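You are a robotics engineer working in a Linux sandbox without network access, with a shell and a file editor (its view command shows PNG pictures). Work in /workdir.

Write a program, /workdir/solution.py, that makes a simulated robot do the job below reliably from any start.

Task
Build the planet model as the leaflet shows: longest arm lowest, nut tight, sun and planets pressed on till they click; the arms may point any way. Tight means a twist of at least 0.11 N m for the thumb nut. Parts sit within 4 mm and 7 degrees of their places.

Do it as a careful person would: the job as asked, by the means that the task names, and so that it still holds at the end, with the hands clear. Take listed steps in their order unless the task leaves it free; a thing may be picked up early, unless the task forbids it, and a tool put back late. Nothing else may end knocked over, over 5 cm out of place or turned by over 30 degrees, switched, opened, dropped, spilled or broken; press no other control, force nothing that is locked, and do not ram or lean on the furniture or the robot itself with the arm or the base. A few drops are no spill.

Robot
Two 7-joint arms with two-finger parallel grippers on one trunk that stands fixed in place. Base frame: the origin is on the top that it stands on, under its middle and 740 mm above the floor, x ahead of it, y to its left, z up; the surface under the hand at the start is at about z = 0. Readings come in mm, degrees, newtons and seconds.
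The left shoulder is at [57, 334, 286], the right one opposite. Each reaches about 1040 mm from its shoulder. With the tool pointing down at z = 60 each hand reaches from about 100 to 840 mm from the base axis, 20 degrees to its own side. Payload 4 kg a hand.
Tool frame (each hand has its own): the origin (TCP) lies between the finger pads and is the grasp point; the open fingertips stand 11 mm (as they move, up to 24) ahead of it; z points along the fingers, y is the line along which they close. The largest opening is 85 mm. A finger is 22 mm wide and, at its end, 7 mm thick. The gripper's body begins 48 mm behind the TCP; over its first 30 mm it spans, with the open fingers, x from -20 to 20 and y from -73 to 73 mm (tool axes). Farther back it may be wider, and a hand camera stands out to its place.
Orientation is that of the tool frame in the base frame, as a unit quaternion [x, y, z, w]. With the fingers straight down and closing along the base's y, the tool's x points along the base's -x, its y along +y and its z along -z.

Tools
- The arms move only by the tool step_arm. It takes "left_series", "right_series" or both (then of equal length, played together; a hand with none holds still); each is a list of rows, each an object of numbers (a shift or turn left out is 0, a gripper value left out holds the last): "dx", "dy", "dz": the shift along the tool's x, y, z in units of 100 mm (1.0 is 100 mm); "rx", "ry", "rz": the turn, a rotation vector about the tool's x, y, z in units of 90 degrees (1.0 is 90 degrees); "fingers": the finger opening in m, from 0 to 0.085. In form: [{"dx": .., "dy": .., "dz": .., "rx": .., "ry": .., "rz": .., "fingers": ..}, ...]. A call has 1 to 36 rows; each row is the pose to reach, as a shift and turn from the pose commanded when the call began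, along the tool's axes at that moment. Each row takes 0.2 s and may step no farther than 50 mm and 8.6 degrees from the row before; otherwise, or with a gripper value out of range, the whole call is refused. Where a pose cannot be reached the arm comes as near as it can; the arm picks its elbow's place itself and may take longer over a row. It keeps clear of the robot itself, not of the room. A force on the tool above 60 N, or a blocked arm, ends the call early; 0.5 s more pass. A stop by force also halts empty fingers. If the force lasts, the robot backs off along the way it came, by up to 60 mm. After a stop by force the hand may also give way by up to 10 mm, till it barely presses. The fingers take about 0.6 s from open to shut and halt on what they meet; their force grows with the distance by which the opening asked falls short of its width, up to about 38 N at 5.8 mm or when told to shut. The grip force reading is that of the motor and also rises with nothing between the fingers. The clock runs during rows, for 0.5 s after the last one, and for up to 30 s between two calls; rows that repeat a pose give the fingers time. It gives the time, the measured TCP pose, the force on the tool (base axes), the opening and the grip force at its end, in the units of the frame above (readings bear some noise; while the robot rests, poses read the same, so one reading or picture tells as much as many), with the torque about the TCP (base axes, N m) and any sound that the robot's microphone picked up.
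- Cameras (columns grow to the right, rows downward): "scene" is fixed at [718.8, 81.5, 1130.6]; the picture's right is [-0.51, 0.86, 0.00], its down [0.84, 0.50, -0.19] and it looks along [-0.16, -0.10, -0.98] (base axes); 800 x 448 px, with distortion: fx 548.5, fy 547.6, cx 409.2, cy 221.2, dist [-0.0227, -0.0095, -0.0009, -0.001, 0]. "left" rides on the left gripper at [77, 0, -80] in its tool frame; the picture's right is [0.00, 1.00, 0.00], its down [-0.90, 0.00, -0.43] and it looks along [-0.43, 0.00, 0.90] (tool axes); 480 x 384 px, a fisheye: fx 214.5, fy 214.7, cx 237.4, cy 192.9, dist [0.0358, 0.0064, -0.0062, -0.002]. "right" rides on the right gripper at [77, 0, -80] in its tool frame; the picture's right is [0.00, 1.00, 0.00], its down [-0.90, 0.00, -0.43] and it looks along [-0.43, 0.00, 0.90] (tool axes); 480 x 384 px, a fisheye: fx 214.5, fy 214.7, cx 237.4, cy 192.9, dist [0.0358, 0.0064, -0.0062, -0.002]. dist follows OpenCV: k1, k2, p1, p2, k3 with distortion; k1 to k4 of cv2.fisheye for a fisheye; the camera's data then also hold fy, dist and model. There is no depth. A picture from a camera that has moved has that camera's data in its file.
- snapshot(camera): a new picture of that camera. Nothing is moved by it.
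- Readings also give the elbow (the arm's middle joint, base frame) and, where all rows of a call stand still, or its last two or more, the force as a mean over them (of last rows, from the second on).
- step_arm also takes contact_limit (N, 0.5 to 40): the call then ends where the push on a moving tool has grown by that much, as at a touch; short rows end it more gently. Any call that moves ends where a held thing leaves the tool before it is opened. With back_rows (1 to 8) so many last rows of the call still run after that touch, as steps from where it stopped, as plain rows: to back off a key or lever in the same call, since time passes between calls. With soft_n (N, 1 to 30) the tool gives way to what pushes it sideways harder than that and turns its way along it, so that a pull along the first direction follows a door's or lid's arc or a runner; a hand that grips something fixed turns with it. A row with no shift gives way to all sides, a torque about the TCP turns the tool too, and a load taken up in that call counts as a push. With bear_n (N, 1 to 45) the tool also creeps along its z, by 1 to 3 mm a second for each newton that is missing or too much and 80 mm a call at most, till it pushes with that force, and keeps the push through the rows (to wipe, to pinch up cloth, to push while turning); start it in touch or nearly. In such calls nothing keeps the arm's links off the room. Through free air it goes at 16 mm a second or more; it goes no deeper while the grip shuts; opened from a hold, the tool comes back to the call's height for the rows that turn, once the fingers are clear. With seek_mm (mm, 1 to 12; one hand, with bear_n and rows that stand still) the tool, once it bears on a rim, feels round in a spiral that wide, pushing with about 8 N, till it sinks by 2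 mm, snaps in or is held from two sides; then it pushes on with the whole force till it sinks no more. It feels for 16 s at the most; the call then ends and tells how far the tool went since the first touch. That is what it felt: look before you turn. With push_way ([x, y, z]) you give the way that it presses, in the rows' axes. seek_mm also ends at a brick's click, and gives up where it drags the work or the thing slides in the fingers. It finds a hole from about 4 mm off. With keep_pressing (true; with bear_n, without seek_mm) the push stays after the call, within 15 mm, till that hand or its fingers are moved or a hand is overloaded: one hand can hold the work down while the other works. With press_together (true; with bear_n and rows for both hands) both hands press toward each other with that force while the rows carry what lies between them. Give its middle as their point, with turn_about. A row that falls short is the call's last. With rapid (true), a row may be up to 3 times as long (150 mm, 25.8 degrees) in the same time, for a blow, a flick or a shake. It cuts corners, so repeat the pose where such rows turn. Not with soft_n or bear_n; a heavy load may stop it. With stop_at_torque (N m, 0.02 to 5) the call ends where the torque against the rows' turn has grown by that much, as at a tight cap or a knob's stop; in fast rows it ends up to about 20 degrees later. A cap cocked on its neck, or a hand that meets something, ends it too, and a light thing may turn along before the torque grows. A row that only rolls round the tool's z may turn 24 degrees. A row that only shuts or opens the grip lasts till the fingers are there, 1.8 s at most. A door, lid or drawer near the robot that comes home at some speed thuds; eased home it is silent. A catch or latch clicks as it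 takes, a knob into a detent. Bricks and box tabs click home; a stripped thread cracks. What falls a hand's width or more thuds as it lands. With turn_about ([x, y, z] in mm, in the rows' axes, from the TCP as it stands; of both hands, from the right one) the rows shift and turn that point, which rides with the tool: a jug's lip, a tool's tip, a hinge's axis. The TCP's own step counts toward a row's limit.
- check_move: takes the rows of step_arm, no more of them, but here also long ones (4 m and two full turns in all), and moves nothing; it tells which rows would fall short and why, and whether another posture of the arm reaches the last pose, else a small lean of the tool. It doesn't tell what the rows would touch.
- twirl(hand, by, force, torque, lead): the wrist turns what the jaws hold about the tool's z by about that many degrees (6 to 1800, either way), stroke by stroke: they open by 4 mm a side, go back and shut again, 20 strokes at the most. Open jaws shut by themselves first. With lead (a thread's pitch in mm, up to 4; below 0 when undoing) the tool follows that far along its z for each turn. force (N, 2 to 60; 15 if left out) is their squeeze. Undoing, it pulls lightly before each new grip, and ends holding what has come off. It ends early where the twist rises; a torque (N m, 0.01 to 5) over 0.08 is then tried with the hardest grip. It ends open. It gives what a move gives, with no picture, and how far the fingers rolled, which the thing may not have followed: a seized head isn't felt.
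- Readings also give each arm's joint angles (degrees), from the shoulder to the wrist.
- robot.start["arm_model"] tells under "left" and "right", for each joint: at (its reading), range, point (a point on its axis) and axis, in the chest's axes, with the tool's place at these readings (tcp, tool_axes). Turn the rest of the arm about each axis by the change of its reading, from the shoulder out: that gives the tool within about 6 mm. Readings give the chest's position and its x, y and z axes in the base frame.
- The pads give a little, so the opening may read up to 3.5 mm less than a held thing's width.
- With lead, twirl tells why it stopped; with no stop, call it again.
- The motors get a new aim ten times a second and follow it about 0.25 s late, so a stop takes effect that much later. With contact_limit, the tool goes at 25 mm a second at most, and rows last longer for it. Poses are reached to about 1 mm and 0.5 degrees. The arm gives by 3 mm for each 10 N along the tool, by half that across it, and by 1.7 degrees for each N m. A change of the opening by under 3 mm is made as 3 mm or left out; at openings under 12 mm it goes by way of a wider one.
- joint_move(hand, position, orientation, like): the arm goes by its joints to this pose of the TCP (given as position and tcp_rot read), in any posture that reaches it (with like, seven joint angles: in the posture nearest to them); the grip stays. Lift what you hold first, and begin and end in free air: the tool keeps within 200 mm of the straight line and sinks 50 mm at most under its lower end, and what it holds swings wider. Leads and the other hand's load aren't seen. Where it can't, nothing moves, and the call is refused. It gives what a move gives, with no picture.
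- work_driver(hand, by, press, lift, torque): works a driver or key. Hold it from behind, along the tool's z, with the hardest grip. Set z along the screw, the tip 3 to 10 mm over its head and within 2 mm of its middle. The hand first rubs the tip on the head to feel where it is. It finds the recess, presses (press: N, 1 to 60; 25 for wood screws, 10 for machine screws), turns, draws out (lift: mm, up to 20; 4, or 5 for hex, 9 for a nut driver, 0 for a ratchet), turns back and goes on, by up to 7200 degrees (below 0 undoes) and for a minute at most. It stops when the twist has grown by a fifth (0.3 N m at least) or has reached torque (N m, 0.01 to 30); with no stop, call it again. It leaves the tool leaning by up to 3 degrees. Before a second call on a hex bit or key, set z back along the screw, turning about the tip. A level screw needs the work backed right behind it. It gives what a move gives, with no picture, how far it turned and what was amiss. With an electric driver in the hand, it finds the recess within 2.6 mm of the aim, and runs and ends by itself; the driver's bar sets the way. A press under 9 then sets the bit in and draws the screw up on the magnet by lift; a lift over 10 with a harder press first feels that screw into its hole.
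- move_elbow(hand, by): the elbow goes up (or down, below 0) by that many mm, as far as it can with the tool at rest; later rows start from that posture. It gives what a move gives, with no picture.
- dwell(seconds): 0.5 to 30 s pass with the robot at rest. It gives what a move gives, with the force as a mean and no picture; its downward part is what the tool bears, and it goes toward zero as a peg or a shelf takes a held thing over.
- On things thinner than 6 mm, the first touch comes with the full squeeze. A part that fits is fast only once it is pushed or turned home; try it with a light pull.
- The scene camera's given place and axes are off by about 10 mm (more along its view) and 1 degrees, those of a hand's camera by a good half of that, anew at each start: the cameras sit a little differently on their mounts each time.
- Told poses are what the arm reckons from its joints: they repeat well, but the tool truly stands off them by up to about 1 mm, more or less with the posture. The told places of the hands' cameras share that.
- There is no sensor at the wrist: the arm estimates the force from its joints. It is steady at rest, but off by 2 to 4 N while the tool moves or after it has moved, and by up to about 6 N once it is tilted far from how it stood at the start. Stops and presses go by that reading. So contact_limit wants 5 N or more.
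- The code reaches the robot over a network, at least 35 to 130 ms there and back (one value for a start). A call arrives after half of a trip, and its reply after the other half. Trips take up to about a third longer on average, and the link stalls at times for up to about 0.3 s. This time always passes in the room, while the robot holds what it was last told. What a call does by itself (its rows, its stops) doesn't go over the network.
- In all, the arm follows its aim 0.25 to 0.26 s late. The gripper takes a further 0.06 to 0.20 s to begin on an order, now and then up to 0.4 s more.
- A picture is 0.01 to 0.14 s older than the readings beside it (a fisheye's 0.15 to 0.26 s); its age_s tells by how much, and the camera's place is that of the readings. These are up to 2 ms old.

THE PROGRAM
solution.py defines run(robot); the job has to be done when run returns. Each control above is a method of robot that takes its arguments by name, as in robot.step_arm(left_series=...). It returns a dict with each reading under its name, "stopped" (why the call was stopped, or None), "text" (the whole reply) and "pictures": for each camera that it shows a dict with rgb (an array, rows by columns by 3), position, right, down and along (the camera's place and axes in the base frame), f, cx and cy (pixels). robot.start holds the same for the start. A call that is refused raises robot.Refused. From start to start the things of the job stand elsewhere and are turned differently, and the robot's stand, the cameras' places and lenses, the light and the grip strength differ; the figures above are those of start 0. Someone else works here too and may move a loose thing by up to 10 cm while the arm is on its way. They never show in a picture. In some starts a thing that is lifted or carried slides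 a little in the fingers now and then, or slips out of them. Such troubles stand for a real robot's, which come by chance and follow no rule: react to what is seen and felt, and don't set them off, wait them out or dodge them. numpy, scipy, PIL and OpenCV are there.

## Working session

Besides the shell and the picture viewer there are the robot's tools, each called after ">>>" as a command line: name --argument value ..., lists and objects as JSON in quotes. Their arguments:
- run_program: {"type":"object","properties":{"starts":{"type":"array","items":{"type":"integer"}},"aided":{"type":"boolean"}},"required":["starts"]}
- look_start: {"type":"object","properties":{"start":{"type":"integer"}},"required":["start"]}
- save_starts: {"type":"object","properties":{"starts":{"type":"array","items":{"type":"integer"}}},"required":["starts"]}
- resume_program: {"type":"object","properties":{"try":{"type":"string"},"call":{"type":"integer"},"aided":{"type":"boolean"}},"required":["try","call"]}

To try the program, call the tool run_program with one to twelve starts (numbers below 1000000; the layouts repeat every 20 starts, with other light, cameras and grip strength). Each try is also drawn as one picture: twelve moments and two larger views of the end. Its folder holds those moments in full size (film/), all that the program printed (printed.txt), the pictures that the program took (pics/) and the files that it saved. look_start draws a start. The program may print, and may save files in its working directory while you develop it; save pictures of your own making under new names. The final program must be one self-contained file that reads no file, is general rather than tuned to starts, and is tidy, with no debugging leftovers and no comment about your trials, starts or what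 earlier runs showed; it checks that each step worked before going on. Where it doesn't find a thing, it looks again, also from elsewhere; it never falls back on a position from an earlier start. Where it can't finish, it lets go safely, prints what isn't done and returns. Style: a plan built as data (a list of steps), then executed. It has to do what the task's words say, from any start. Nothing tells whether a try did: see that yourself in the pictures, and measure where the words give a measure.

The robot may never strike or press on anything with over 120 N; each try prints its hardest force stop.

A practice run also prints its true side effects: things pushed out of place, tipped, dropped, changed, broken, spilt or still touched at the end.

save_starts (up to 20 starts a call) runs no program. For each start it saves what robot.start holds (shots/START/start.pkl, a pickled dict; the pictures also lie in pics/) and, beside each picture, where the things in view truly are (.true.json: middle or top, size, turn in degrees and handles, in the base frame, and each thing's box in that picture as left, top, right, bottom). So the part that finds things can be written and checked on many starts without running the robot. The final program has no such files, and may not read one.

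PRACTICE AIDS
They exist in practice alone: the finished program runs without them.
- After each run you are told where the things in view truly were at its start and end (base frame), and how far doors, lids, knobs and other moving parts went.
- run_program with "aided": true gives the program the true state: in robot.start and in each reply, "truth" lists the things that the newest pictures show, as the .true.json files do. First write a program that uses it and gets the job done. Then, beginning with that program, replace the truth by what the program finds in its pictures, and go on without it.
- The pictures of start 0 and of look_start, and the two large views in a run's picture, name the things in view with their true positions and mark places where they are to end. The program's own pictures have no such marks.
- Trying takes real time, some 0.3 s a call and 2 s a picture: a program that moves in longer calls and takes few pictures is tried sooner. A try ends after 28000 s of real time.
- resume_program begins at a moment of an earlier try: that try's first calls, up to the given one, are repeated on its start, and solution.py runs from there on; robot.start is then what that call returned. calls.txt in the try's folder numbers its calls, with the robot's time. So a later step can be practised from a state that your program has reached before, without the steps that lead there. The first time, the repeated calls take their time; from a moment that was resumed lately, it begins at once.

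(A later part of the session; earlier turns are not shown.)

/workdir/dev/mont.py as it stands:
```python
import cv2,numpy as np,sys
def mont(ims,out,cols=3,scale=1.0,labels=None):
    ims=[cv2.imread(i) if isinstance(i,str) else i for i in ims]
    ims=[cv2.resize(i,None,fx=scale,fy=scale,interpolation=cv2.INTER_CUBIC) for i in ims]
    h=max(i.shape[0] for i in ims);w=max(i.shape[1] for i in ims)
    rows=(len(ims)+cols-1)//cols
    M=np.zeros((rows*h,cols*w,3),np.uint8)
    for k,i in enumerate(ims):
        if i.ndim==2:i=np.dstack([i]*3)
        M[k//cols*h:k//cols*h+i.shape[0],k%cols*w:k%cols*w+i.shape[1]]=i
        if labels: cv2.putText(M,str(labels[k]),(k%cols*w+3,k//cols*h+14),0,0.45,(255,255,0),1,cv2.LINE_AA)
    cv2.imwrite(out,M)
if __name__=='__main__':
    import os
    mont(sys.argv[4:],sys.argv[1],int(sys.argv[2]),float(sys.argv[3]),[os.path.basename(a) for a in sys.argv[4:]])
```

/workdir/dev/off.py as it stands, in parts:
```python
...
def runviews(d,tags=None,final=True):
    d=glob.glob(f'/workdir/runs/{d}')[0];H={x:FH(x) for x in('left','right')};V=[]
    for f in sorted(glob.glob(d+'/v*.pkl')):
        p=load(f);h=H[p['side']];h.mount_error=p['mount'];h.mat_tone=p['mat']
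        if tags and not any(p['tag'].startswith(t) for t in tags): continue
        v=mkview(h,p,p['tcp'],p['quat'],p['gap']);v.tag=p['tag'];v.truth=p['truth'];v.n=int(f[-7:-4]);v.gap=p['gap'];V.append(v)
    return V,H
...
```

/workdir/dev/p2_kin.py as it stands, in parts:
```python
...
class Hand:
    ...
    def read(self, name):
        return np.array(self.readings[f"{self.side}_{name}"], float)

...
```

```bash
cd /workdir/dev && cat p7_shop.py devhelp.py e5.py off.py
```

```text
# ---------------------------------------------------------------- moving about without touching anything

CARRY_HEIGHT = 200.0


def viewing_pose(target, distance, axes, back=10.0, aside=0.0):
    """The tool's pose that shows a point at this distance from the camera, back degrees towards the fingers."""
    ahead = np.array([77 - distance * math.sin(math.radians(back)), aside, distance * math.cos(math.radians(back)) - 80])
    return Pose(target - axes @ ahead, axes)


class Workshop:
    """The two hands and all that is known about the things around them."""

    def __init__(self, robot):
        readings = {name: value for name, value in robot.start.items() if name.startswith(("left_", "right_"))}
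        self.hands = [Hand(robot, side, readings) for side in ("left", "right")]
        self.room = self.post = None
        self.parts, self.pegs = {}, np.zeros((0, 4))

    def other(self, hand):
        return self.hands[hand is self.hands[0]]

    def nearer_hands(self, point):
        return sorted(self.hands, key=lambda hand: -point[1] * hand.links.column[1])

    def obstacles(self, without=()):
        """Balls (x, y, z, radius) that fill the post, the pegs and all parts that are not held."""
        post = [[*at_height(self.post, z), 4.5] for z in np.arange(FIRST_SEAT, POST_TOP, 6)]
        parts = [part.filling() for part in self.parts.values() if part.pose and not part.holder and part not in without]
        return np.concatenate([post, self.pegs] + parts)

    def ground_distance(self, points):
        from_post = np.linalg.norm(points[..., :2] - self.post[:2], axis=-1)
        dial = np.maximum(from_post - DIAL_RADIUS - 1, points[..., 2] - np.where(from_post < 28, FIRST_SEAT, DIAL_TOP))
        return np.minimum(self.room.floor_distance(points), dial)

    def gripper_room(self, pose, gap, obstacles):
        """The room that the gripper has at a pose beyond what it needs; the pads need least."""
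        boxes = gripper_boxes(gap)
        needed = np.array([1.0] * 4 + [4.0] * 4 + [6.0] * 6)
        corners = pose.to_world(box_points(boxes))
        room = min((self.ground_distance(corners).min(1) - needed + 0.9).min(),
                   (self.room.wall_distance(corners).min(1) - needed - 8).min())
        near = obstacles[np.linalg.norm(obstacles[:, :3] - pose.p + 150 * pose.R[:, 2], axis=1) < 250]
        if len(near):
            gaps = box_distance(pose.to_local(near[:, :3])[:, None], boxes[:, :3], boxes[:, 3:]) - near[:, 3:]
            room = min(room, (gaps - needed).min())
        return room

    def arm_room(self, hand, pose):
        """The degrees or millimetres that the arm has to spare at a pose; below zero it cannot be there."""
        q = hand.links.solve(pose)
        if q is None:
            return -99.0
        joints = hand.links.forward(q)[1]
        links = np.concatenate([np.linspace(joints[1], joints[3], 5)[2:], np.linspace(joints[3], joints[5], 6)])
        return min(hand.links.slack(q) - 3, self.room.wall_distance(links).min() - 75, links[:, 2].min() - 90)

    def load_room(self, part, pose, obstacles):
        """The room that a part would have at a pose."""
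        balls = part.filling(pose)
        between = np.linalg.norm(balls[:, None, :3] - obstacles[:, :3], axis=-1) - obstacles[:, 3]
        nearest = [between.min(1), self.ground_distance(balls[:, :3]), self.room.wall_distance(balls[:, :3]) - 8]
        return (np.minimum.reduce(nearest) - balls[:, 3]).min()

    def room_at(self, hand, pose, obstacles, gap=None):
        room = self.gripper_room(pose, hand.gap if gap is None else gap, obstacles)
        for part in self.parts.values():
            if part.holder is hand:
                room = min(room, self.load_room(part, pose @ part.grip, obstacles))
        return room

    def can_stay(self, hand, pose, gap=None):
        return self.arm_room(hand, pose) > 2 and self.room_at(hand, pose, self.obstacles(), gap) > 8

    def ways(self, start, goal):
        yield [goal]
        for height, over_post in itertools.product((CARRY_HEIGHT, 260, 330), (False, True)):
            up, down = (Pose(at_height(end.p, max(end.p[2], height)), end.R) for end in (start, goal))
            middle = at_height(self.post, height)
            yield [up, Pose(middle, start.R), Pose(middle, goal.R), down, goal] if over_post else [up, down, goal]

    def travel(self, hand, goal, gap=None):
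        """Go to a pose by the first of several ways that is free."""
        obstacles, widest = self.obstacles(), max(hand.gap, gap or 0)
        needed = min(12, *(self.room_at(hand, end, obstacles, widest) - 1 for end in (hand.pose, goal)))
        for way in self.ways(hand.pose, goal):
            poses = hand.path(way, 15)
            if (all(self.room_at(hand, pose, obstacles, widest) > needed for pose in poses)
                    and all(self.arm_room(hand, pose) > -3 for pose in poses[2::3])):
                return hand.move(*way, gap=gap)
        raise Trouble(f"the {hand.side} hand has no free way to {goal.p.round()}")

    def resting_pose(self, hand):
        outward = np.sign(hand.links.column[1])
        poses = (Pose(hand.links.column + reach * heading(outward * angle) + UP * 340, tool_axes(outward * angle))
                 for angle in (25, 10, -5) for reach in (290, 380))
        return next((pose for pose in poses if self.can_stay(hand, pose, 85)), hand.pose)

    def rest(self, hand):
        pose = self.resting_pose(hand)
        if norm(pose.p - hand.pose.p) > 10:
            self.travel(hand, pose)

    def give_turn_to(self, hand):
        self.rest(self.other(hand))

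    def outward(self, hand, point):
        """The yaw at which the camera faces away from the shoulder and the last joint is at its middle."""
        return bearing(point - hand.links.column)

    def look_at(self, point, distance, hands=None, turned=0.0):
        """A view of a point from above, by the first hand and pose that can give it; or None."""
        for pitch, farther, yaw in itertools.product((0, 20, 40), (0, 50, 110), (0, 45, -45, 90, -90, 140, -140)):
            for hand in hands or self.nearer_hands(point):
                pose = viewing_pose(point, distance + farther, tool_axes(self.outward(hand, point) + turned + yaw, pitch))
                if pose.p[1] * np.sign(hand.links.column[1]) > -220 and self.can_stay(hand, pose, 85):
                    self.give_turn_to(hand)
                    self.travel(hand, pose, 85)
                    return hand.look()
        return None

    def find_room(self, robot):
        """Find the model's base, the board and the leaflet, and turn both cameras outward."""
        views = [View(hand, robot.start["pictures"][hand.side]) for hand in self.hands]
        for hand in self.hands:
            hand.swing_to(Pose(at_height(hand.pose.p, 350), tool_axes(self.outward(hand, hand.pose.p))))
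            views.append(hand.look())
        self.post = find_dial(views)
        if self.post is None:
            raise Trouble("the model's base is not to be seen")
        for hand in self.hands:
            balance_colours(hand, [view for view in views if view.hand is hand], self.post)
        self.room = Room(views, self.post, [hand.links.column for hand in self.hands] + [np.zeros(3)])
        return views

    def calibrate(self, hand):
        """Look at the dial from several sides to learn how this hand's camera truly sits."""
        self.give_turn_to(hand)
        views, dial = [], self.post + UP * DIAL_TOP
        for yaw, pitch, distance, back, aside in ((70, 0, 260, 10, 0), (0, 0, 260, 15, -110), (0, 0, 200, 0, 0),
                                                  (0, 0, 260, 15, 110), (0, 25, 260, 15, 0), (-70, 0, 260, 10, 0)):
            pose = viewing_pose(dial, distance, tool_axes(self.outward(hand, dial) + yaw, pitch), back, aside)
            if self.can_stay(hand, pose):
                self.travel(hand, pose)
                views.append(hand.look())
        self.post = fit_mount(hand, views)
        balance_colours(hand, views, self.post)
        return views

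    def survey(self, hand):
        """Views of the board and the table round it, on this hand's side."""
        depth, length, _ = self.room.board
        spots = [(x, y) for number, y in enumerate(np.linspace(-length - 70, length + 30, 5))
                 for x in (-depth - 30, depth - 60)[::1 if number % 2 else -1]]
        points = [self.room.bench.to_world([x, y, 0]) for x, y in spots]
        points = [point for point in points if self.nearer_hands(point)[0] is hand]
        views = [self.look_at(point, 290) for point in points[::1 if hand.side == "left" else -1]]
        return [view for view in views if view]

import pickle, time, os
def say(r):
    return [l[:110] for l in r['text'].split('\n') if not l.startswith(('left_','right_','chest','t:')) and 'joints allow' not in l]
def st(H,r=None):
    return f"p={H.pose.p} F={H.read('ft_force')} gap={H.gap} {say(r) if r else ''}"
LOG=open('log.txt','w',buffering=1);DEV={'n':0,'t':0,'tag':'','shop':None}
def log(*a): print(f"{DEV['t']:.0f}",*a,file=LOG)
_call=Hand.call
def call(self,control,**k):
    r=_call(self,control,**k);DEV['t']=r.get('t',0);DEV['reply']=r
    if control!='snapshot':
        log('  ',self.side[0],control,{a:(len(b) if isinstance(b,list) else b) for a,b in k.items() if a!='hand'},st(self,r),self.read('joint angles').round().astype(int),'el',self.read('elbow').round().astype(int))
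    return r
Hand.call=call
_init=View.__init__
def init(self,hand,picture):
    _init(self,hand,picture);self.n=DEV['n'];DEV['n']+=1
    pic=dict(picture);pic.update(side=hand.side,tcp=hand.pose.p,quat=hand.read('tcp_rot'),gap=hand.gap,truth=DEV.get('reply',{}).get('truth'),mount=hand.mount_error,mat=hand.mat_tone,tag=DEV['tag'])
    pickle.dump(pic,open(f'v{self.n:03d}.pkl','wb'));log('   view',self.n)
View.__init__=init
def run(robot):
    shop=Workshop(robot);DEV['tag']='start';t0=time.time()
    views=shop.find_room(robot)
    for hand in shop.hands:
        DEV['tag']='cal';views+=shop.calibrate(hand);print(hand.side,hand.mount_error.round(2),shop.post.round(2),hand.mat_tone.round(2))
        DEV['tag']='survey';views+=shop.survey(hand)
    pickle.dump({h.side:(h.mount_error,h.mat_tone) for h in shop.hands},open('cal.pkl','wb'));print(len(views),round(time.time()-t0))
# offline harness
import pickle,json,glob,sys,os,time
import numpy as np;sys.path.insert(0,"/workdir/dev")
for f in sorted(glob.glob('/workdir/dev/p[0-9]*_*.py')): exec(compile(open(f).read(),f,'exec'))
from mont import mont
MAT=np.array([4.55,-0.07,0.02])
class FH:
    def __init__(s,side): s.side=side;s.mount_error=np.zeros(6);s.mat_tone=MAT
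def mkview(h,pic,p,q,gap):
    h.pose=Pose(p,Rotation.from_quat(q).as_matrix());h.gap=gap;return View(h,pic)
def startviews(s):
    S=pickle.load(open(f'/workdir/shots/{s}/start.pkl','rb'))
    return [mkview(FH(x),S['pictures'][x],S[x+'_position'],S[x+'_tcp_rot'],85) for x in('left','right')],json.load(open(f'/workdir/shots/{s}/pics/000_scene.true.json'))['things']
def untone(t):
    t=np.nan_to_num(t+MAT,nan=0);g=t[...,0]-(t[...,1]+t[...,2])/3
    return np.clip(np.exp(np.stack([g+t[...,2],g,g+t[...,1]],-1))-6,0,255).astype(np.uint8)
def roompic(room,views,step=2.5):
    grid=plan_grid(room.bench,(-500,-750),(350,750),step,4);im=untone(plan_picture(views,grid)).copy()
    px=lambda P:tuple(((room.bench.to_local(P)[[1,0]]+[750,500])/step).round().astype(int).tolist())
    B=room.bench.to_world
    cv2.rectangle(im,px(B(-room.board)),px(B(room.board)),(0,255,0));cv2.rectangle(im,px(B([*room.table[0],0])),px(B([*room.table[1],0])),(255,0,0))
    cv2.line(im,px(room.leaflet.to_world([0,-215,0])),px(room.leaflet.to_world([0,215,0])),(0,0,255))
    return im,px
def load(f): return pickle.load(open(f,'rb'))
def runviews(d,tags=None,final=True):
    d=glob.glob(f'/workdir/runs/{d}')[0];H={x:FH(x) for x in('left','right')};V=[]
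    for f in sorted(glob.glob(d+'/v*.pkl')):
        p=load(f);h=H[p['side']];h.mount_error=p['mount'];h.mat_tone=p['mat']
        if tags and not any(p['tag'].startswith(t) for t in tags): continue
        v=mkview(h,p,p['tcp'],p['quat'],p['gap']);v.tag=p['tag'];v.truth=p['truth'];v.n=int(f[-7:-4]);v.gap=p['gap'];V.append(v)
    return V,H
def oneview(f,mount=None,side='left'):
    p=load(f);h=FH(p.get('side',side));h.mount_error=np.array(p['mount'] if mount is None else mount);h.mat_tone=p.get('mat',MAT)
    v=mkview(h,p,p['tcp'],p['quat'],p['gap']);v.tag=p.get('tag');v.truth=p['truth'];v.gap=p['gap'];return v
def zoom(v,c,w,size=480,pts=(),gain=1.0):
    c=v.project(np.array(c,float)) if len(c)==3 else np.array(c,float);k=size/w
    M=np.array([[k,0,size/2-k*c[0]],[0,k,size/2-k*c[1]]]);im=cv2.warpAffine(np.clip(v.whole[...,::-1]*gain,0,255).astype(np.uint8),M,(size,size),flags=cv2.INTER_CUBIC)
    for j,P in enumerate(pts):
        for u in v.project(np.asarray(P,float).reshape(-1,3)): cv2.circle(im,tuple(((u-c)*k+size/2).round().astype(int).tolist()),1,[(0,255,0),(0,0,255),(255,0,255),(255,255,0)][j%4],-1)
    return im
XR=np.array([2.54,-5.43,-13.13,0.25,0.28,-0.1]);XL=np.array([-1.46,4.22,9.54,0.73,-0.41,-0.86])
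```

```bash
cd /workdir/dev && cat mont.py; ls ../runs/020_start0 | head -50; cat ../runs/020_start0/printed.txt; cat > t1.py <<'E'
exec(open('off.py').read())
V,H=runviews('020_start0')
print([(v.n,v.tag,v.hand.side) for v in V])
ims=[v.whole[...,::-1].astype(np.uint8) for v in V if v.tag=='survey'][:6]
cv2.imwrite('/tmp/a.png',np.vstack([np.hstack(ims[:3]),np.hstack(ims[3:6])]))
E
python3 t1.py
```

```text
import cv2,numpy as np,sys
def mont(ims,out,cols=3,scale=1.0,labels=None):
    ims=[cv2.imread(i) if isinstance(i,str) else i for i in ims]
    ims=[cv2.resize(i,None,fx=scale,fy=scale,interpolation=cv2.INTER_CUBIC) for i in ims]
    h=max(i.shape[0] for i in ims);w=max(i.shape[1] for i in ims)
    rows=(len(ims)+cols-1)//cols
    M=np.zeros((rows*h,cols*w,3),np.uint8)
    for k,i in enumerate(ims):
        if i.ndim==2:i=np.dstack([i]*3)
        M[k//cols*h:k//cols*h+i.shape[0],k%cols*w:k%cols*w+i.shape[1]]=i
        if labels: cv2.putText(M,str(labels[k]),(k%cols*w+3,k//cols*h+14),0,0.45,(255,255,0),1,cv2.LINE_AA)
    cv2.imwrite(out,M)
if __name__=='__main__':
    import os
    mont(sys.argv[4:],sys.argv[1],int(sys.argv[2]),float(sys.argv[3]),[os.path.basename(a) for a in sys.argv[4:]])
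cal.pkl
calls.txt
film
film.png
log.txt
pics
printed.txt
solution.py
v000.pkl
v001.pkl
v002.pkl
v003.pkl
v004.pkl
v005.pkl
v006.pkl
v007.pkl
v008.pkl
v009.pkl
v010.pkl
v011.pkl
v012.pkl
v013.pkl
v014.pkl
v015.pkl
v016.pkl
v017.pkl
v018.pkl
v019.pkl
v020.pkl
v021.pkl
v022.pkl
v023.pkl
v024.pkl
v025.pkl
left [ 1.24  1.68  7.75  0.14 -1.   -0.76] [479.63 -20.43   0.  ] [ 4.72 -0.08  0.02]
right [  3.15  -3.68 -11.79   0.54   0.22  -0.05] [479.82 -20.64   0.  ] [ 4.64 -0.05 -0.02]
26 105
[(0, 'start', 'left'), (1, 'start', 'right'), (2, 'start', 'left'), (3, 'start', 'right'), (4, 'cal', 'left'), (5, 'cal', 'left'), (6, 'cal', 'left'), (7, 'cal', 'left'), (8, 'cal', 'left'), (9, 'cal', 'left'), (10, 'survey', 'left'), (11, 'survey', 'left'), (12, 'survey', 'left'), (13, 'survey', 'left'), (14, 'cal', 'right'), (15, 'cal', 'right'), (16, 'cal', 'right'), (17, 'cal', 'right'), (18, 'cal', 'right'), (19, 'cal', 'right'), (20, 'survey', 'right'), (21, 'survey', 'right'), (22, 'survey', 'right'), (23, 'survey', 'right'), (24, 'survey', 'right'), (25, 'survey', 'right')]
```

View /tmp/a.png

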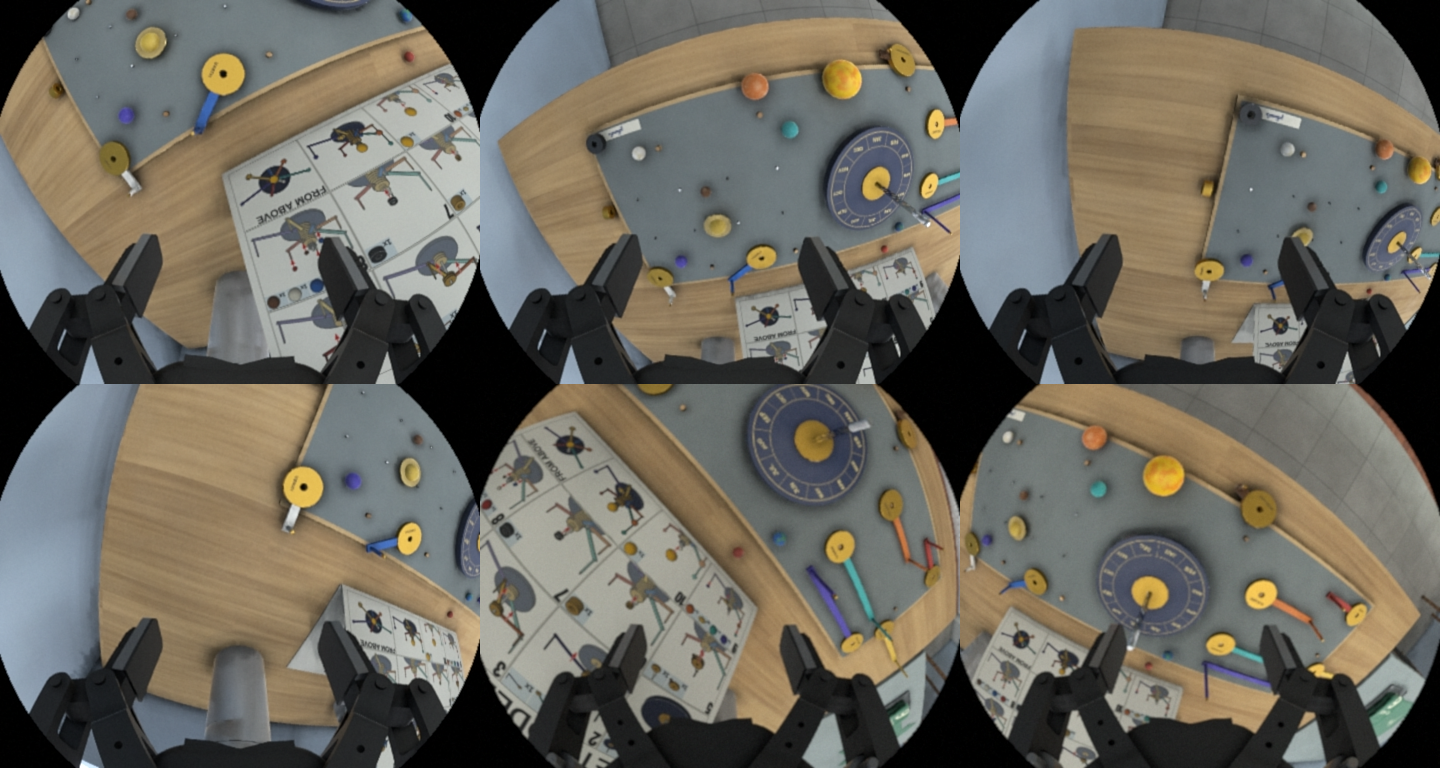

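>>> run_program --starts '[2,3,5,6,7,8,9,10]' --aided true

```text
start 2: the program ran to its end; ended at 83 s after 50 calls; force stops 0; side effects: none; picture: runs/021_start2/film.png
truly, at the start (base frame, mm): planet model base middle [480.0, -20.0, 74.0], turned 90.0 degrees; planet arm middle [379.0, -285.0, 52.0], turned 90.0 degrees; planet arm middle [437.0, -251.0, 47.0], turned -90.0 degrees; planet arm middle [345.0, -485.0, 35.0], turned -164.0 degrees; planet arm middle [620.0, -188.0, 38.0], turned 5.0 degrees; planet arm middle [625.0, -443.0, 30.0], turned 55.0 degrees; planet arm middle [379.0, 142.0, 29.0], turned 90.0 degrees; planet arm middle [340.0, 371.0, 25.0], turned -172.0 degrees; planet arm middle [638.0, 19.0, 20.0], turned 0.0 degrees; brass collar middle [662.0, 181.0, 10.0], turned -83.0 degrees; model neptune ball middle [422.0, 231.0, 18.0], turned -93.0 degrees; model uranus ball middle [471.0, 406.0, 9.0], turned 43.0 degrees; model saturn ball middle [362.0, 280.0, 20.0], turned -114.0 degrees; model jupiter ball middle [600.0, 372.0, 23.0], turned 177.0 degrees; model mars ball middle [413.0, 293.0, 15.0], turned -24.0 degrees; model earth ball middle [352.0, -40.0, 17.0], turned -93.0 degrees
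truly, at the end (base frame, mm): planet model base middle [480.0, -20.0, 74.0], turned 90.0 degrees; planet arm middle [379.0, -285.0, 52.0], turned 90.0 degrees; planet arm middle [437.0, -251.0, 47.0], turned -90.0 degrees; planet arm middle [345.0, -485.0, 35.0], turned -164.0 degrees; planet arm middle [620.0, -188.0, 38.0], turned 5.0 degrees; planet arm middle [625.0, -443.0, 30.0], turned 55.0 degrees; planet arm middle [379.0, 142.0, 29.0], turned 90.0 degrees; planet arm middle [340.0, 371.0, 25.0], turned -172.0 degrees; planet arm middle [638.0, 19.0, 20.0], turned 0.0 degrees; brass collar middle [662.0, 181.0, 10.0], turned -83.0 degrees; model neptune ball middle [422.0, 231.0, 18.0], turned -93.0 degrees; model uranus ball middle [471.0, 406.0, 9.0], turned 43.0 degrees; model saturn ball middle [362.0, 280.0, 20.0], turned -114.0 degrees; model jupiter ball middle [600.0, 372.0, 23.0], turned 177.0 degrees; model mars ball middle [413.0, 293.0, 15.0], turned -24.0 degrees; model earth ball middle [352.0, -40.0, 17.0], turned -93.0 degrees
left [ 0.55 -0.94 -7.26 -0.2  -0.42  0.02] [479.54 -20.49   0.  ] [ 4.49 -0.07 -0.  ]
right [-2.78 -0.73 -0.13  0.31  0.64  0.07] [479.44 -20.97   0.  ] [ 4.63 -0.04 -0.01]
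26 102

start 3: the program ran to its end; ended at 76 s after 50 calls; force stops 0; side effects: none; picture: runs/021_start3/film.png
truly, at the start (base frame, mm): planet model base middle [469.0, -29.0, 74.0], turned -173.0 degrees; planet arm middle [379.0, -285.0, 52.0], turned 90.0 degrees; planet arm middle [437.0, -251.0, 47.0], turned -90.0 degrees; planet arm middle [480.0, -503.0, 38.0], turned -70.0 degrees; planet arm middle [553.0, -219.0, 38.0], turned -90.0 degrees; planet arm middle [596.0, -392.0, 34.0], turned -70.0 degrees; planet arm middle [379.0, 142.0, 29.0], turned 90.0 degrees; planet arm middle [251.0, 264.0, 17.0], turned -127.0 degrees; planet arm middle [634.0, -203.0, 20.0], turned -153.0 degrees; brass collar middle [481.0, 96.0, 14.0], turned -86.0 degrees; model neptune ball middle [366.0, 367.0, 18.0], turned -73.0 degrees; model uranus ball middle [631.0, 2.0, 18.0], turned 93.0 degrees; model saturn ball middle [444.0, 180.0, 20.0], turned -138.0 degrees; model jupiter ball middle [616.0, -80.0, 23.0], turned -115.0 degrees; model mars ball middle [355.0, 268.0, 15.0], turned -55.0 degrees; model earth ball middle [414.0, 361.0, 17.0], turned -69.0 degrees
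truly, at the end (base frame, mm): planet model base middle [469.0, -29.0, 74.0], turned -173.0 degrees; planet arm middle [379.0, -285.0, 52.0], turned 90.0 degrees; planet arm middle [437.0, -251.0, 47.0], turned -90.0 degrees; planet arm middle [480.0, -503.0, 38.0], turned -70.0 degrees; planet arm middle [553.0, -219.0, 38.0], turned -90.0 degrees; planet arm middle [596.0, -392.0, 34.0], turned -70.0 degrees; planet arm middle [379.0, 142.0, 29.0], turned 90.0 degrees; planet arm middle [251.0, 264.0, 17.0], turned -127.0 degrees; planet arm middle [634.0, -203.0, 20.0], turned -153.0 degrees; brass collar middle [481.0, 96.0, 14.0], turned -86.0 degrees; model neptune ball middle [366.0, 367.0, 18.0], turned -73.0 degrees; model uranus ball middle [631.0, 2.0, 18.0], turned 93.0 degrees; model saturn ball middle [444.0, 180.0, 20.0], turned -138.0 degrees; model jupiter ball middle [616.0, -80.0, 23.0], turned -115.0 degrees; model mars ball middle [355.0, 268.0, 15.0], turned -55.0 degrees; model earth ball middle [414.0, 361.0, 17.0], turned -69.0 degrees
left [-2.25 -0.91 -1.86 -0.62 -0.06  0.72] [470.29 -28.27   0.  ] [ 4.56 -0.06  0.  ]
right [ 1.82  3.94  7.16 -0.38 -0.16  0.02] [470.2  -29.37   0.  ] [ 4.61 -0.08  0.01]
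26 97

start 5: the program ran to its end; ended at 86 s after 50 calls; force stops 0; side effects: none; picture: runs/021_start5/film.png
truly, at the start (base frame, mm): planet model base middle [467.0, 71.0, 74.0], turned 45.0 degrees; planet arm middle [208.0, -45.0, 52.0], turned 45.0 degrees; planet arm middle [273.0, -62.0, 47.0], turned -135.0 degrees; planet arm middle [270.0, -147.0, 43.0], turned 45.0 degrees; planet arm middle [378.0, -121.0, 38.0], turned -135.0 degrees; planet arm middle [188.0, -292.0, 26.0], turned 156.0 degrees; planet arm middle [483.0, 269.0, 29.0], turned -139.0 degrees; planet arm middle [648.0, 392.0, 25.0], turned -128.0 degrees; planet arm middle [500.0, -132.0, 20.0], turned -29.0 degrees; brass collar middle [764.0, 236.0, 14.0], turned -109.0 degrees; model neptune ball middle [548.0, 349.0, 18.0], turned 177.0 degrees; model uranus ball middle [628.0, 47.0, 18.0], turned 1.0 degrees; model saturn ball middle [392.0, 210.0, 13.0], turned -159.0 degrees; model jupiter ball middle [585.0, -14.0, 23.0], turned 116.0 degrees; model mars ball middle [708.0, 347.0, 15.0], turned -143.0 degrees; model earth ball middle [612.0, 232.0, 17.0], turned -2.0 degrees
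truly, at the end (base frame, mm): planet model base middle [467.0, 71.0, 74.0], turned 45.0 degrees; planet arm middle [208.0, -45.0, 52.0], turned 45.0 degrees; planet arm middle [273.0, -62.0, 47.0], turned -135.0 degrees; planet arm middle [270.0, -147.0, 43.0], turned 45.0 degrees; planet arm middle [378.0, -121.0, 38.0], turned -135.0 degrees; planet arm middle [188.0, -292.0, 26.0], turned 156.0 degrees; planet arm middle [483.0, 269.0, 29.0], turned -139.0 degrees; planet arm middle [648.0, 392.0, 25.0], turned -128.0 degrees; planet arm middle [500.0, -132.0, 20.0], turned -29.0 degrees; brass collar middle [764.0, 236.0, 14.0], turned -109.0 degrees; model neptune ball middle [548.0, 349.0, 18.0], turned 177.0 degrees; model uranus ball middle [628.0, 47.0, 18.0], turned 1.0 degrees; model saturn ball middle [392.0, 210.0, 13.0], turned -159.0 degrees; model jupiter ball middle [585.0, -14.0, 23.0], turned 116.0 degrees; model mars ball middle [708.0, 347.0, 15.0], turned -143.0 degrees; model earth ball middle [612.0, 232.0, 17.0], turned -2.0 degrees
left [ 5.63 -3.45 -5.04 -0.92  0.31  0.03] [466.76  70.13   0.  ] [ 4.63 -0.09  0.03]
right [ 2.64 -2.35 -3.04 -0.83  0.16  0.42] [466.85  69.88   0.  ] [ 4.65 -0.07  0.02]
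26 111

start 6: the program ran to its end; ended at 90 s after 51 calls; force stops 0; side effects: none; picture: runs/021_start6/film.png
truly, at the start (base frame, mm): planet model base middle [426.0, 11.0, 74.0], turned 44.0 degrees; planet arm middle [206.0, -108.0, 52.0], turned 45.0 degrees; planet arm middle [271.0, -125.0, 47.0], turned -135.0 degrees; planet arm middle [269.0, -210.0, 43.0], turned 45.0 degrees; planet arm middle [376.0, -184.0, 38.0], turned -135.0 degrees; planet arm middle [252.0, -363.0, 34.0], turned -178.0 degrees; planet arm middle [522.0, 213.0, 29.0], turned -52.0 degrees; planet arm middle [610.0, 358.0, 24.0], turned -61.0 degrees; planet arm middle [621.0, -97.0, 17.0], turned -79.0 degrees; brass collar middle [589.0, -29.0, 14.0], turned -16.0 degrees; model neptune ball middle [715.0, 308.0, 18.0], turned 179.0 degrees; model uranus ball middle [696.0, 83.0, 18.0], turned -123.0 degrees; model saturn ball middle [667.0, 233.0, 20.0], turned -18.0 degrees; model jupiter ball middle [619.0, 100.0, 23.0], turned 18.0 degrees; model mars ball middle [462.0, 383.0, 7.0], turned 83.0 degrees; model earth ball middle [531.0, 102.0, 17.0], turned -143.0 degrees
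truly, at the end (base frame, mm): planet model base middle [426.0, 11.0, 74.0], turned 44.0 degrees; planet arm middle [206.0, -108.0, 52.0], turned 45.0 degrees; planet arm middle [271.0, -125.0, 47.0], turned -135.0 degrees; planet arm middle [269.0, -210.0, 43.0], turned 45.0 degrees; planet arm middle [376.0, -184.0, 38.0], turned -135.0 degrees; planet arm middle [252.0, -363.0, 34.0], turned -178.0 degrees; planet arm middle [522.0, 213.0, 29.0], turned -52.0 degrees; planet arm middle [610.0, 358.0, 24.0], turned -61.0 degrees; planet arm middle [621.0, -97.0, 17.0], turned -79.0 degrees; brass collar middle [589.0, -29.0, 14.0], turned -16.0 degrees; model neptune ball middle [715.0, 308.0, 18.0], turned 179.0 degrees; model uranus ball middle [696.0, 83.0, 18.0], turned -123.0 degrees; model saturn ball middle [667.0, 233.0, 20.0], turned -18.0 degrees; model jupiter ball middle [619.0, 100.0, 23.0], turned 18.0 degrees; model mars ball middle [462.0, 383.0, 7.0], turned 83.0 degrees; model earth ball middle [531.0, 102.0, 17.0], turned -143.0 degrees
left [ 4.83 -5.96  9.09 -0.69 -0.51 -0.05] [425.12  11.87   0.  ] [ 4.51 -0.11  0.03]
right [-2.19 -4.52  0.39 -1.14 -0.25 -0.72] [425.01  11.63   0.  ] [ 4.46 -0.06  0.01]
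26 118

start 7: the program ran to its end; ended at 94 s after 51 calls; force stops 0; side effects: none; picture: runs/021_start7/film.png
truly, at the start (base frame, mm): planet model base middle [467.0, 0.0, 74.0], turned 45.0 degrees; planet arm middle [208.0, -116.0, 52.0], turned 45.0 degrees; planet arm middle [273.0, -133.0, 47.0], turned -135.0 degrees; planet arm middle [270.0, -217.0, 43.0], turned 45.0 degrees; planet arm middle [378.0, -192.0, 38.0], turned -135.0 degrees; planet arm middle [320.0, -352.0, 34.0], turned -81.0 degrees; planet arm middle [510.0, 186.0, 29.0], turned 45.0 degrees; planet arm middle [606.0, 282.0, 25.0], turned 45.0 degrees; planet arm middle [549.0, -160.0, 20.0], turned 60.0 degrees; brass collar middle [790.0, 93.0, 14.0], turned 104.0 degrees; model neptune ball middle [531.0, 336.0, 10.0], turned 168.0 degrees; model uranus ball middle [666.0, -79.0, 10.0], turned -83.0 degrees; model saturn ball middle [646.0, 206.0, 20.0], turned -104.0 degrees; model jupiter ball middle [831.0, 136.0, 23.0], turned 101.0 degrees; model mars ball middle [645.0, 346.0, 15.0], turned -106.0 degrees; model earth ball middle [518.0, 123.0, 17.0], turned -150.0 degrees
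truly, at the end (base frame, mm): planet model base middle [467.0, 0.0, 74.0], turned 45.0 degrees; planet arm middle [208.0, -116.0, 52.0], turned 45.0 degrees; planet arm middle [273.0, -133.0, 47.0], turned -135.0 degrees; planet arm middle [270.0, -217.0, 43.0], turned 45.0 degrees; planet arm middle [378.0, -192.0, 38.0], turned -135.0 degrees; planet arm middle [320.0, -352.0, 34.0], turned -81.0 degrees; planet arm middle [510.0, 186.0, 29.0], turned 45.0 degrees; planet arm middle [606.0, 282.0, 25.0], turned 45.0 degrees; planet arm middle [549.0, -160.0, 20.0], turned 60.0 degrees; brass collar middle [790.0, 93.0, 14.0], turned 104.0 degrees; model neptune ball middle [531.0, 336.0, 10.0], turned 168.0 degrees; model uranus ball middle [666.0, -79.0, 10.0], turned -83.0 degrees; model saturn ball middle [646.0, 206.0, 20.0], turned -104.0 degrees; model jupiter ball middle [831.0, 136.0, 23.0], turned 101.0 degrees; model mars ball middle [645.0, 346.0, 15.0], turned -106.0 degrees; model earth ball middle [518.0, 123.0, 17.0], turned -150.0 degrees
left [-0.68 -1.02 -1.06 -0.22 -0.13 -0.24] [465.92   0.47   0.  ] [ 4.6  -0.1   0.02]
right [ 7.24 -1.03  0.31 -0.57  0.16 -0.05] [466.08  -0.85   0.  ] [ 4.62 -0.07  0.02]
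26 114

start 8: the program ran to its end; ended at 80 s after 50 calls; force stops 0; side effects: none; picture: runs/021_start8/film.png
truly, at the start (base frame, mm): planet model base middle [480.0, -20.0, 74.0], turned 90.0 degrees; planet arm middle [379.0, -285.0, 52.0], turned 90.0 degrees; planet arm middle [437.0, -251.0, 47.0], turned -90.0 degrees; planet arm middle [427.0, -475.0, 35.0], turned -165.0 degrees; planet arm middle [566.0, -205.0, 38.0], turned -10.0 degrees; planet arm middle [580.0, -289.0, 34.0], turned 177.0 degrees; planet arm middle [379.0, 142.0, 29.0], turned 90.0 degrees; planet arm middle [314.0, 278.0, 21.0], turned -139.0 degrees; planet arm middle [613.0, -49.0, 20.0], turned 92.0 degrees; brass collar middle [543.0, 200.0, 14.0], turned 37.0 degrees; model neptune ball middle [421.0, 250.0, 18.0], turned 165.0 degrees; model uranus ball middle [532.0, 315.0, 18.0], turned 156.0 degrees; model saturn ball middle [418.0, 336.0, 20.0], turned 124.0 degrees; model jupiter ball middle [474.0, 365.0, 23.0], turned 89.0 degrees; model mars ball middle [433.0, 135.0, 15.0], turned -87.0 degrees; model earth ball middle [331.0, -49.0, 9.0], turned 25.0 degrees
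truly, at the end (base frame, mm): planet model base middle [480.0, -20.0, 74.0], turned 90.0 degrees; planet arm middle [379.0, -285.0, 52.0], turned 90.0 degrees; planet arm middle [437.0, -251.0, 47.0], turned -90.0 degrees; planet arm middle [427.0, -475.0, 35.0], turned -165.0 degrees; planet arm middle [566.0, -205.0, 38.0], turned -10.0 degrees; planet arm middle [580.0, -289.0, 34.0], turned 177.0 degrees; planet arm middle [379.0, 142.0, 29.0], turned 90.0 degrees; planet arm middle [314.0, 278.0, 21.0], turned -139.0 degrees; planet arm middle [613.0, -49.0, 20.0], turned 92.0 degrees; brass collar middle [543.0, 200.0, 14.0], turned 37.0 degrees; model neptune ball middle [421.0, 250.0, 18.0], turned 165.0 degrees; model uranus ball middle [532.0, 315.0, 18.0], turned 156.0 degrees; model saturn ball middle [418.0, 336.0, 20.0], turned 124.0 degrees; model jupiter ball middle [474.0, 365.0, 23.0], turned 89.0 degrees; model mars ball middle [433.0, 135.0, 15.0], turned -87.0 degrees; model earth ball middle [331.0, -49.0, 9.0], turned 25.0 degrees
left [-0.98 -2.57 -0.65 -0.77  0.67  0.41] [480.11 -20.92   0.  ] [ 4.42 -0.08  0.01]
right [-0.46 -0.21 -4.3  -0.88 -0.22 -0.04] [480.3  -20.57   0.  ] [ 4.6  -0.07  0.05]
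26 102

start 9: the program ran to its end; ended at 90 s after 51 calls; force stops 0; side effects: none; picture: runs/021_start9/film.png
truly, at the start (base frame, mm): planet model base middle [467.0, 0.0, 74.0], turned 45.0 degrees; planet arm middle [208.0, -116.0, 52.0], turned 45.0 degrees; planet arm middle [273.0, -133.0, 47.0], turned -135.0 degrees; planet arm middle [270.0, -217.0, 43.0], turned 45.0 degrees; planet arm middle [378.0, -192.0, 38.0], turned -135.0 degrees; planet arm middle [279.0, -308.0, 34.0], turned -141.0 degrees; planet arm middle [436.0, 166.0, 29.0], turned 46.0 degrees; planet arm middle [622.0, 277.0, 25.0], turned -50.0 degrees; planet arm middle [632.0, -80.0, 19.0], turned -135.0 degrees; brass collar middle [819.0, 189.0, 14.0], turned 53.0 degrees; model neptune ball middle [666.0, 335.0, 18.0], turned 159.0 degrees; model uranus ball middle [773.0, 296.0, 9.0], turned -59.0 degrees; model saturn ball middle [517.0, 220.0, 20.0], turned 16.0 degrees; model jupiter ball middle [537.0, -130.0, 23.0], turned -147.0 degrees; model mars ball middle [528.0, 99.0, 15.0], turned 51.0 degrees; model earth ball middle [475.0, 359.0, 9.0], turned -178.0 degrees
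truly, at the end (base frame, mm): planet model base middle [467.0, 0.0, 74.0], turned 45.0 degrees; planet arm middle [208.0, -116.0, 52.0], turned 45.0 degrees; planet arm middle [273.0, -133.0, 47.0], turned -135.0 degrees; planet arm middle [270.0, -217.0, 43.0], turned 45.0 degrees; planet arm middle [378.0, -192.0, 38.0], turned -135.0 degrees; planet arm middle [279.0, -308.0, 34.0], turned -141.0 degrees; planet arm middle [436.0, 166.0, 29.0], turned 46.0 degrees; planet arm middle [622.0, 277.0, 25.0], turned -50.0 degrees; planet arm middle [632.0, -80.0, 19.0], turned -135.0 degrees; brass collar middle [819.0, 189.0, 14.0], turned 53.0 degrees; model neptune ball middle [666.0, 335.0, 18.0], turned 159.0 degrees; model uranus ball middle [773.0, 296.0, 9.0], turned -59.0 degrees; model saturn ball middle [517.0, 220.0, 20.0], turned 16.0 degrees; model jupiter ball middle [537.0, -130.0, 23.0], turned -147.0 degrees; model mars ball middle [528.0, 99.0, 15.0], turned 51.0 degrees; model earth ball middle [475.0, 359.0, 9.0], turned -178.0 degrees
left [ 4.98 -0.5  12.32 -1.09 -0.25 -0.45] [466.74   0.62   0.  ] [ 4.53 -0.11  0.04]
right [-4.95 -3.56  9.24 -0.43 -0.36 -0.08] [ 4.6604e+02 -1.0000e-01  0.0000e+00] [ 4.56 -0.05  0.  ]
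26 113

start 10: the program ran to its end; ended at 80 s after 50 calls; force stops 0; side effects: none; picture: runs/021_start10/film.png
truly, at the start (base frame, mm): planet model base middle [480.0, 80.0, 74.0], turned 90.0 degrees; planet arm middle [379.0, -185.0, 52.0], turned 90.0 degrees; planet arm middle [437.0, -151.0, 47.0], turned -90.0 degrees; planet arm middle [456.0, -389.0, 39.0], turned -83.0 degrees; planet arm middle [553.0, -119.0, 38.0], turned -90.0 degrees; planet arm middle [584.0, -391.0, 26.0], turned -123.0 degrees; planet arm middle [379.0, 242.0, 29.0], turned 90.0 degrees; planet arm middle [333.0, 367.0, 25.0], turned -167.0 degrees; planet arm middle [643.0, -27.0, 20.0], turned 11.0 degrees; brass collar middle [644.0, 364.0, 14.0], turned -150.0 degrees; model neptune ball middle [308.0, 232.0, 10.0], turned 138.0 degrees; model uranus ball middle [506.0, 288.0, 18.0], turned -58.0 degrees; model saturn ball middle [446.0, 343.0, 20.0], turned 158.0 degrees; model jupiter ball middle [497.0, 227.0, 23.0], turned 174.0 degrees; model mars ball middle [459.0, 442.0, 16.0], turned -54.0 degrees; model earth ball middle [385.0, 471.0, 17.0], turned 60.0 degrees
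truly, at the end (base frame, mm): planet model base middle [480.0, 80.0, 74.0], turned 90.0 degrees; planet arm middle [379.0, -185.0, 52.0], turned 90.0 degrees; planet arm middle [437.0, -151.0, 47.0], turned -90.0 degrees; planet arm middle [456.0, -389.0, 39.0], turned -83.0 degrees; planet arm middle [553.0, -119.0, 38.0], turned -90.0 degrees; planet arm middle [584.0, -391.0, 26.0], turned -123.0 degrees; planet arm middle [379.0, 242.0, 29.0], turned 90.0 degrees; planet arm middle [333.0, 367.0, 25.0], turned -167.0 degrees; planet arm middle [643.0, -27.0, 20.0], turned 11.0 degrees; brass collar middle [644.0, 364.0, 14.0], turned -150.0 degrees; model neptune ball middle [308.0, 232.0, 10.0], turned 138.0 degrees; model uranus ball middle [506.0, 288.0, 18.0], turned -58.0 degrees; model saturn ball middle [446.0, 343.0, 20.0], turned 158.0 degrees; model jupiter ball middle [497.0, 227.0, 23.0], turned 174.0 degrees; model mars ball middle [459.0, 442.0, 16.0], turned -54.0 degrees; model earth ball middle [385.0, 471.0, 17.0], turned 60.0 degrees
left [  0.77  -4.46 -12.53  -0.05   0.36   0.24] [479.54  80.23   0.  ] [ 4.58 -0.07  0.01]
right [ 3.82 -1.39 17.06  0.09  0.36  0.21] [481.12  79.73   0.  ] [ 4.55 -0.09  0.04]
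26 100
```

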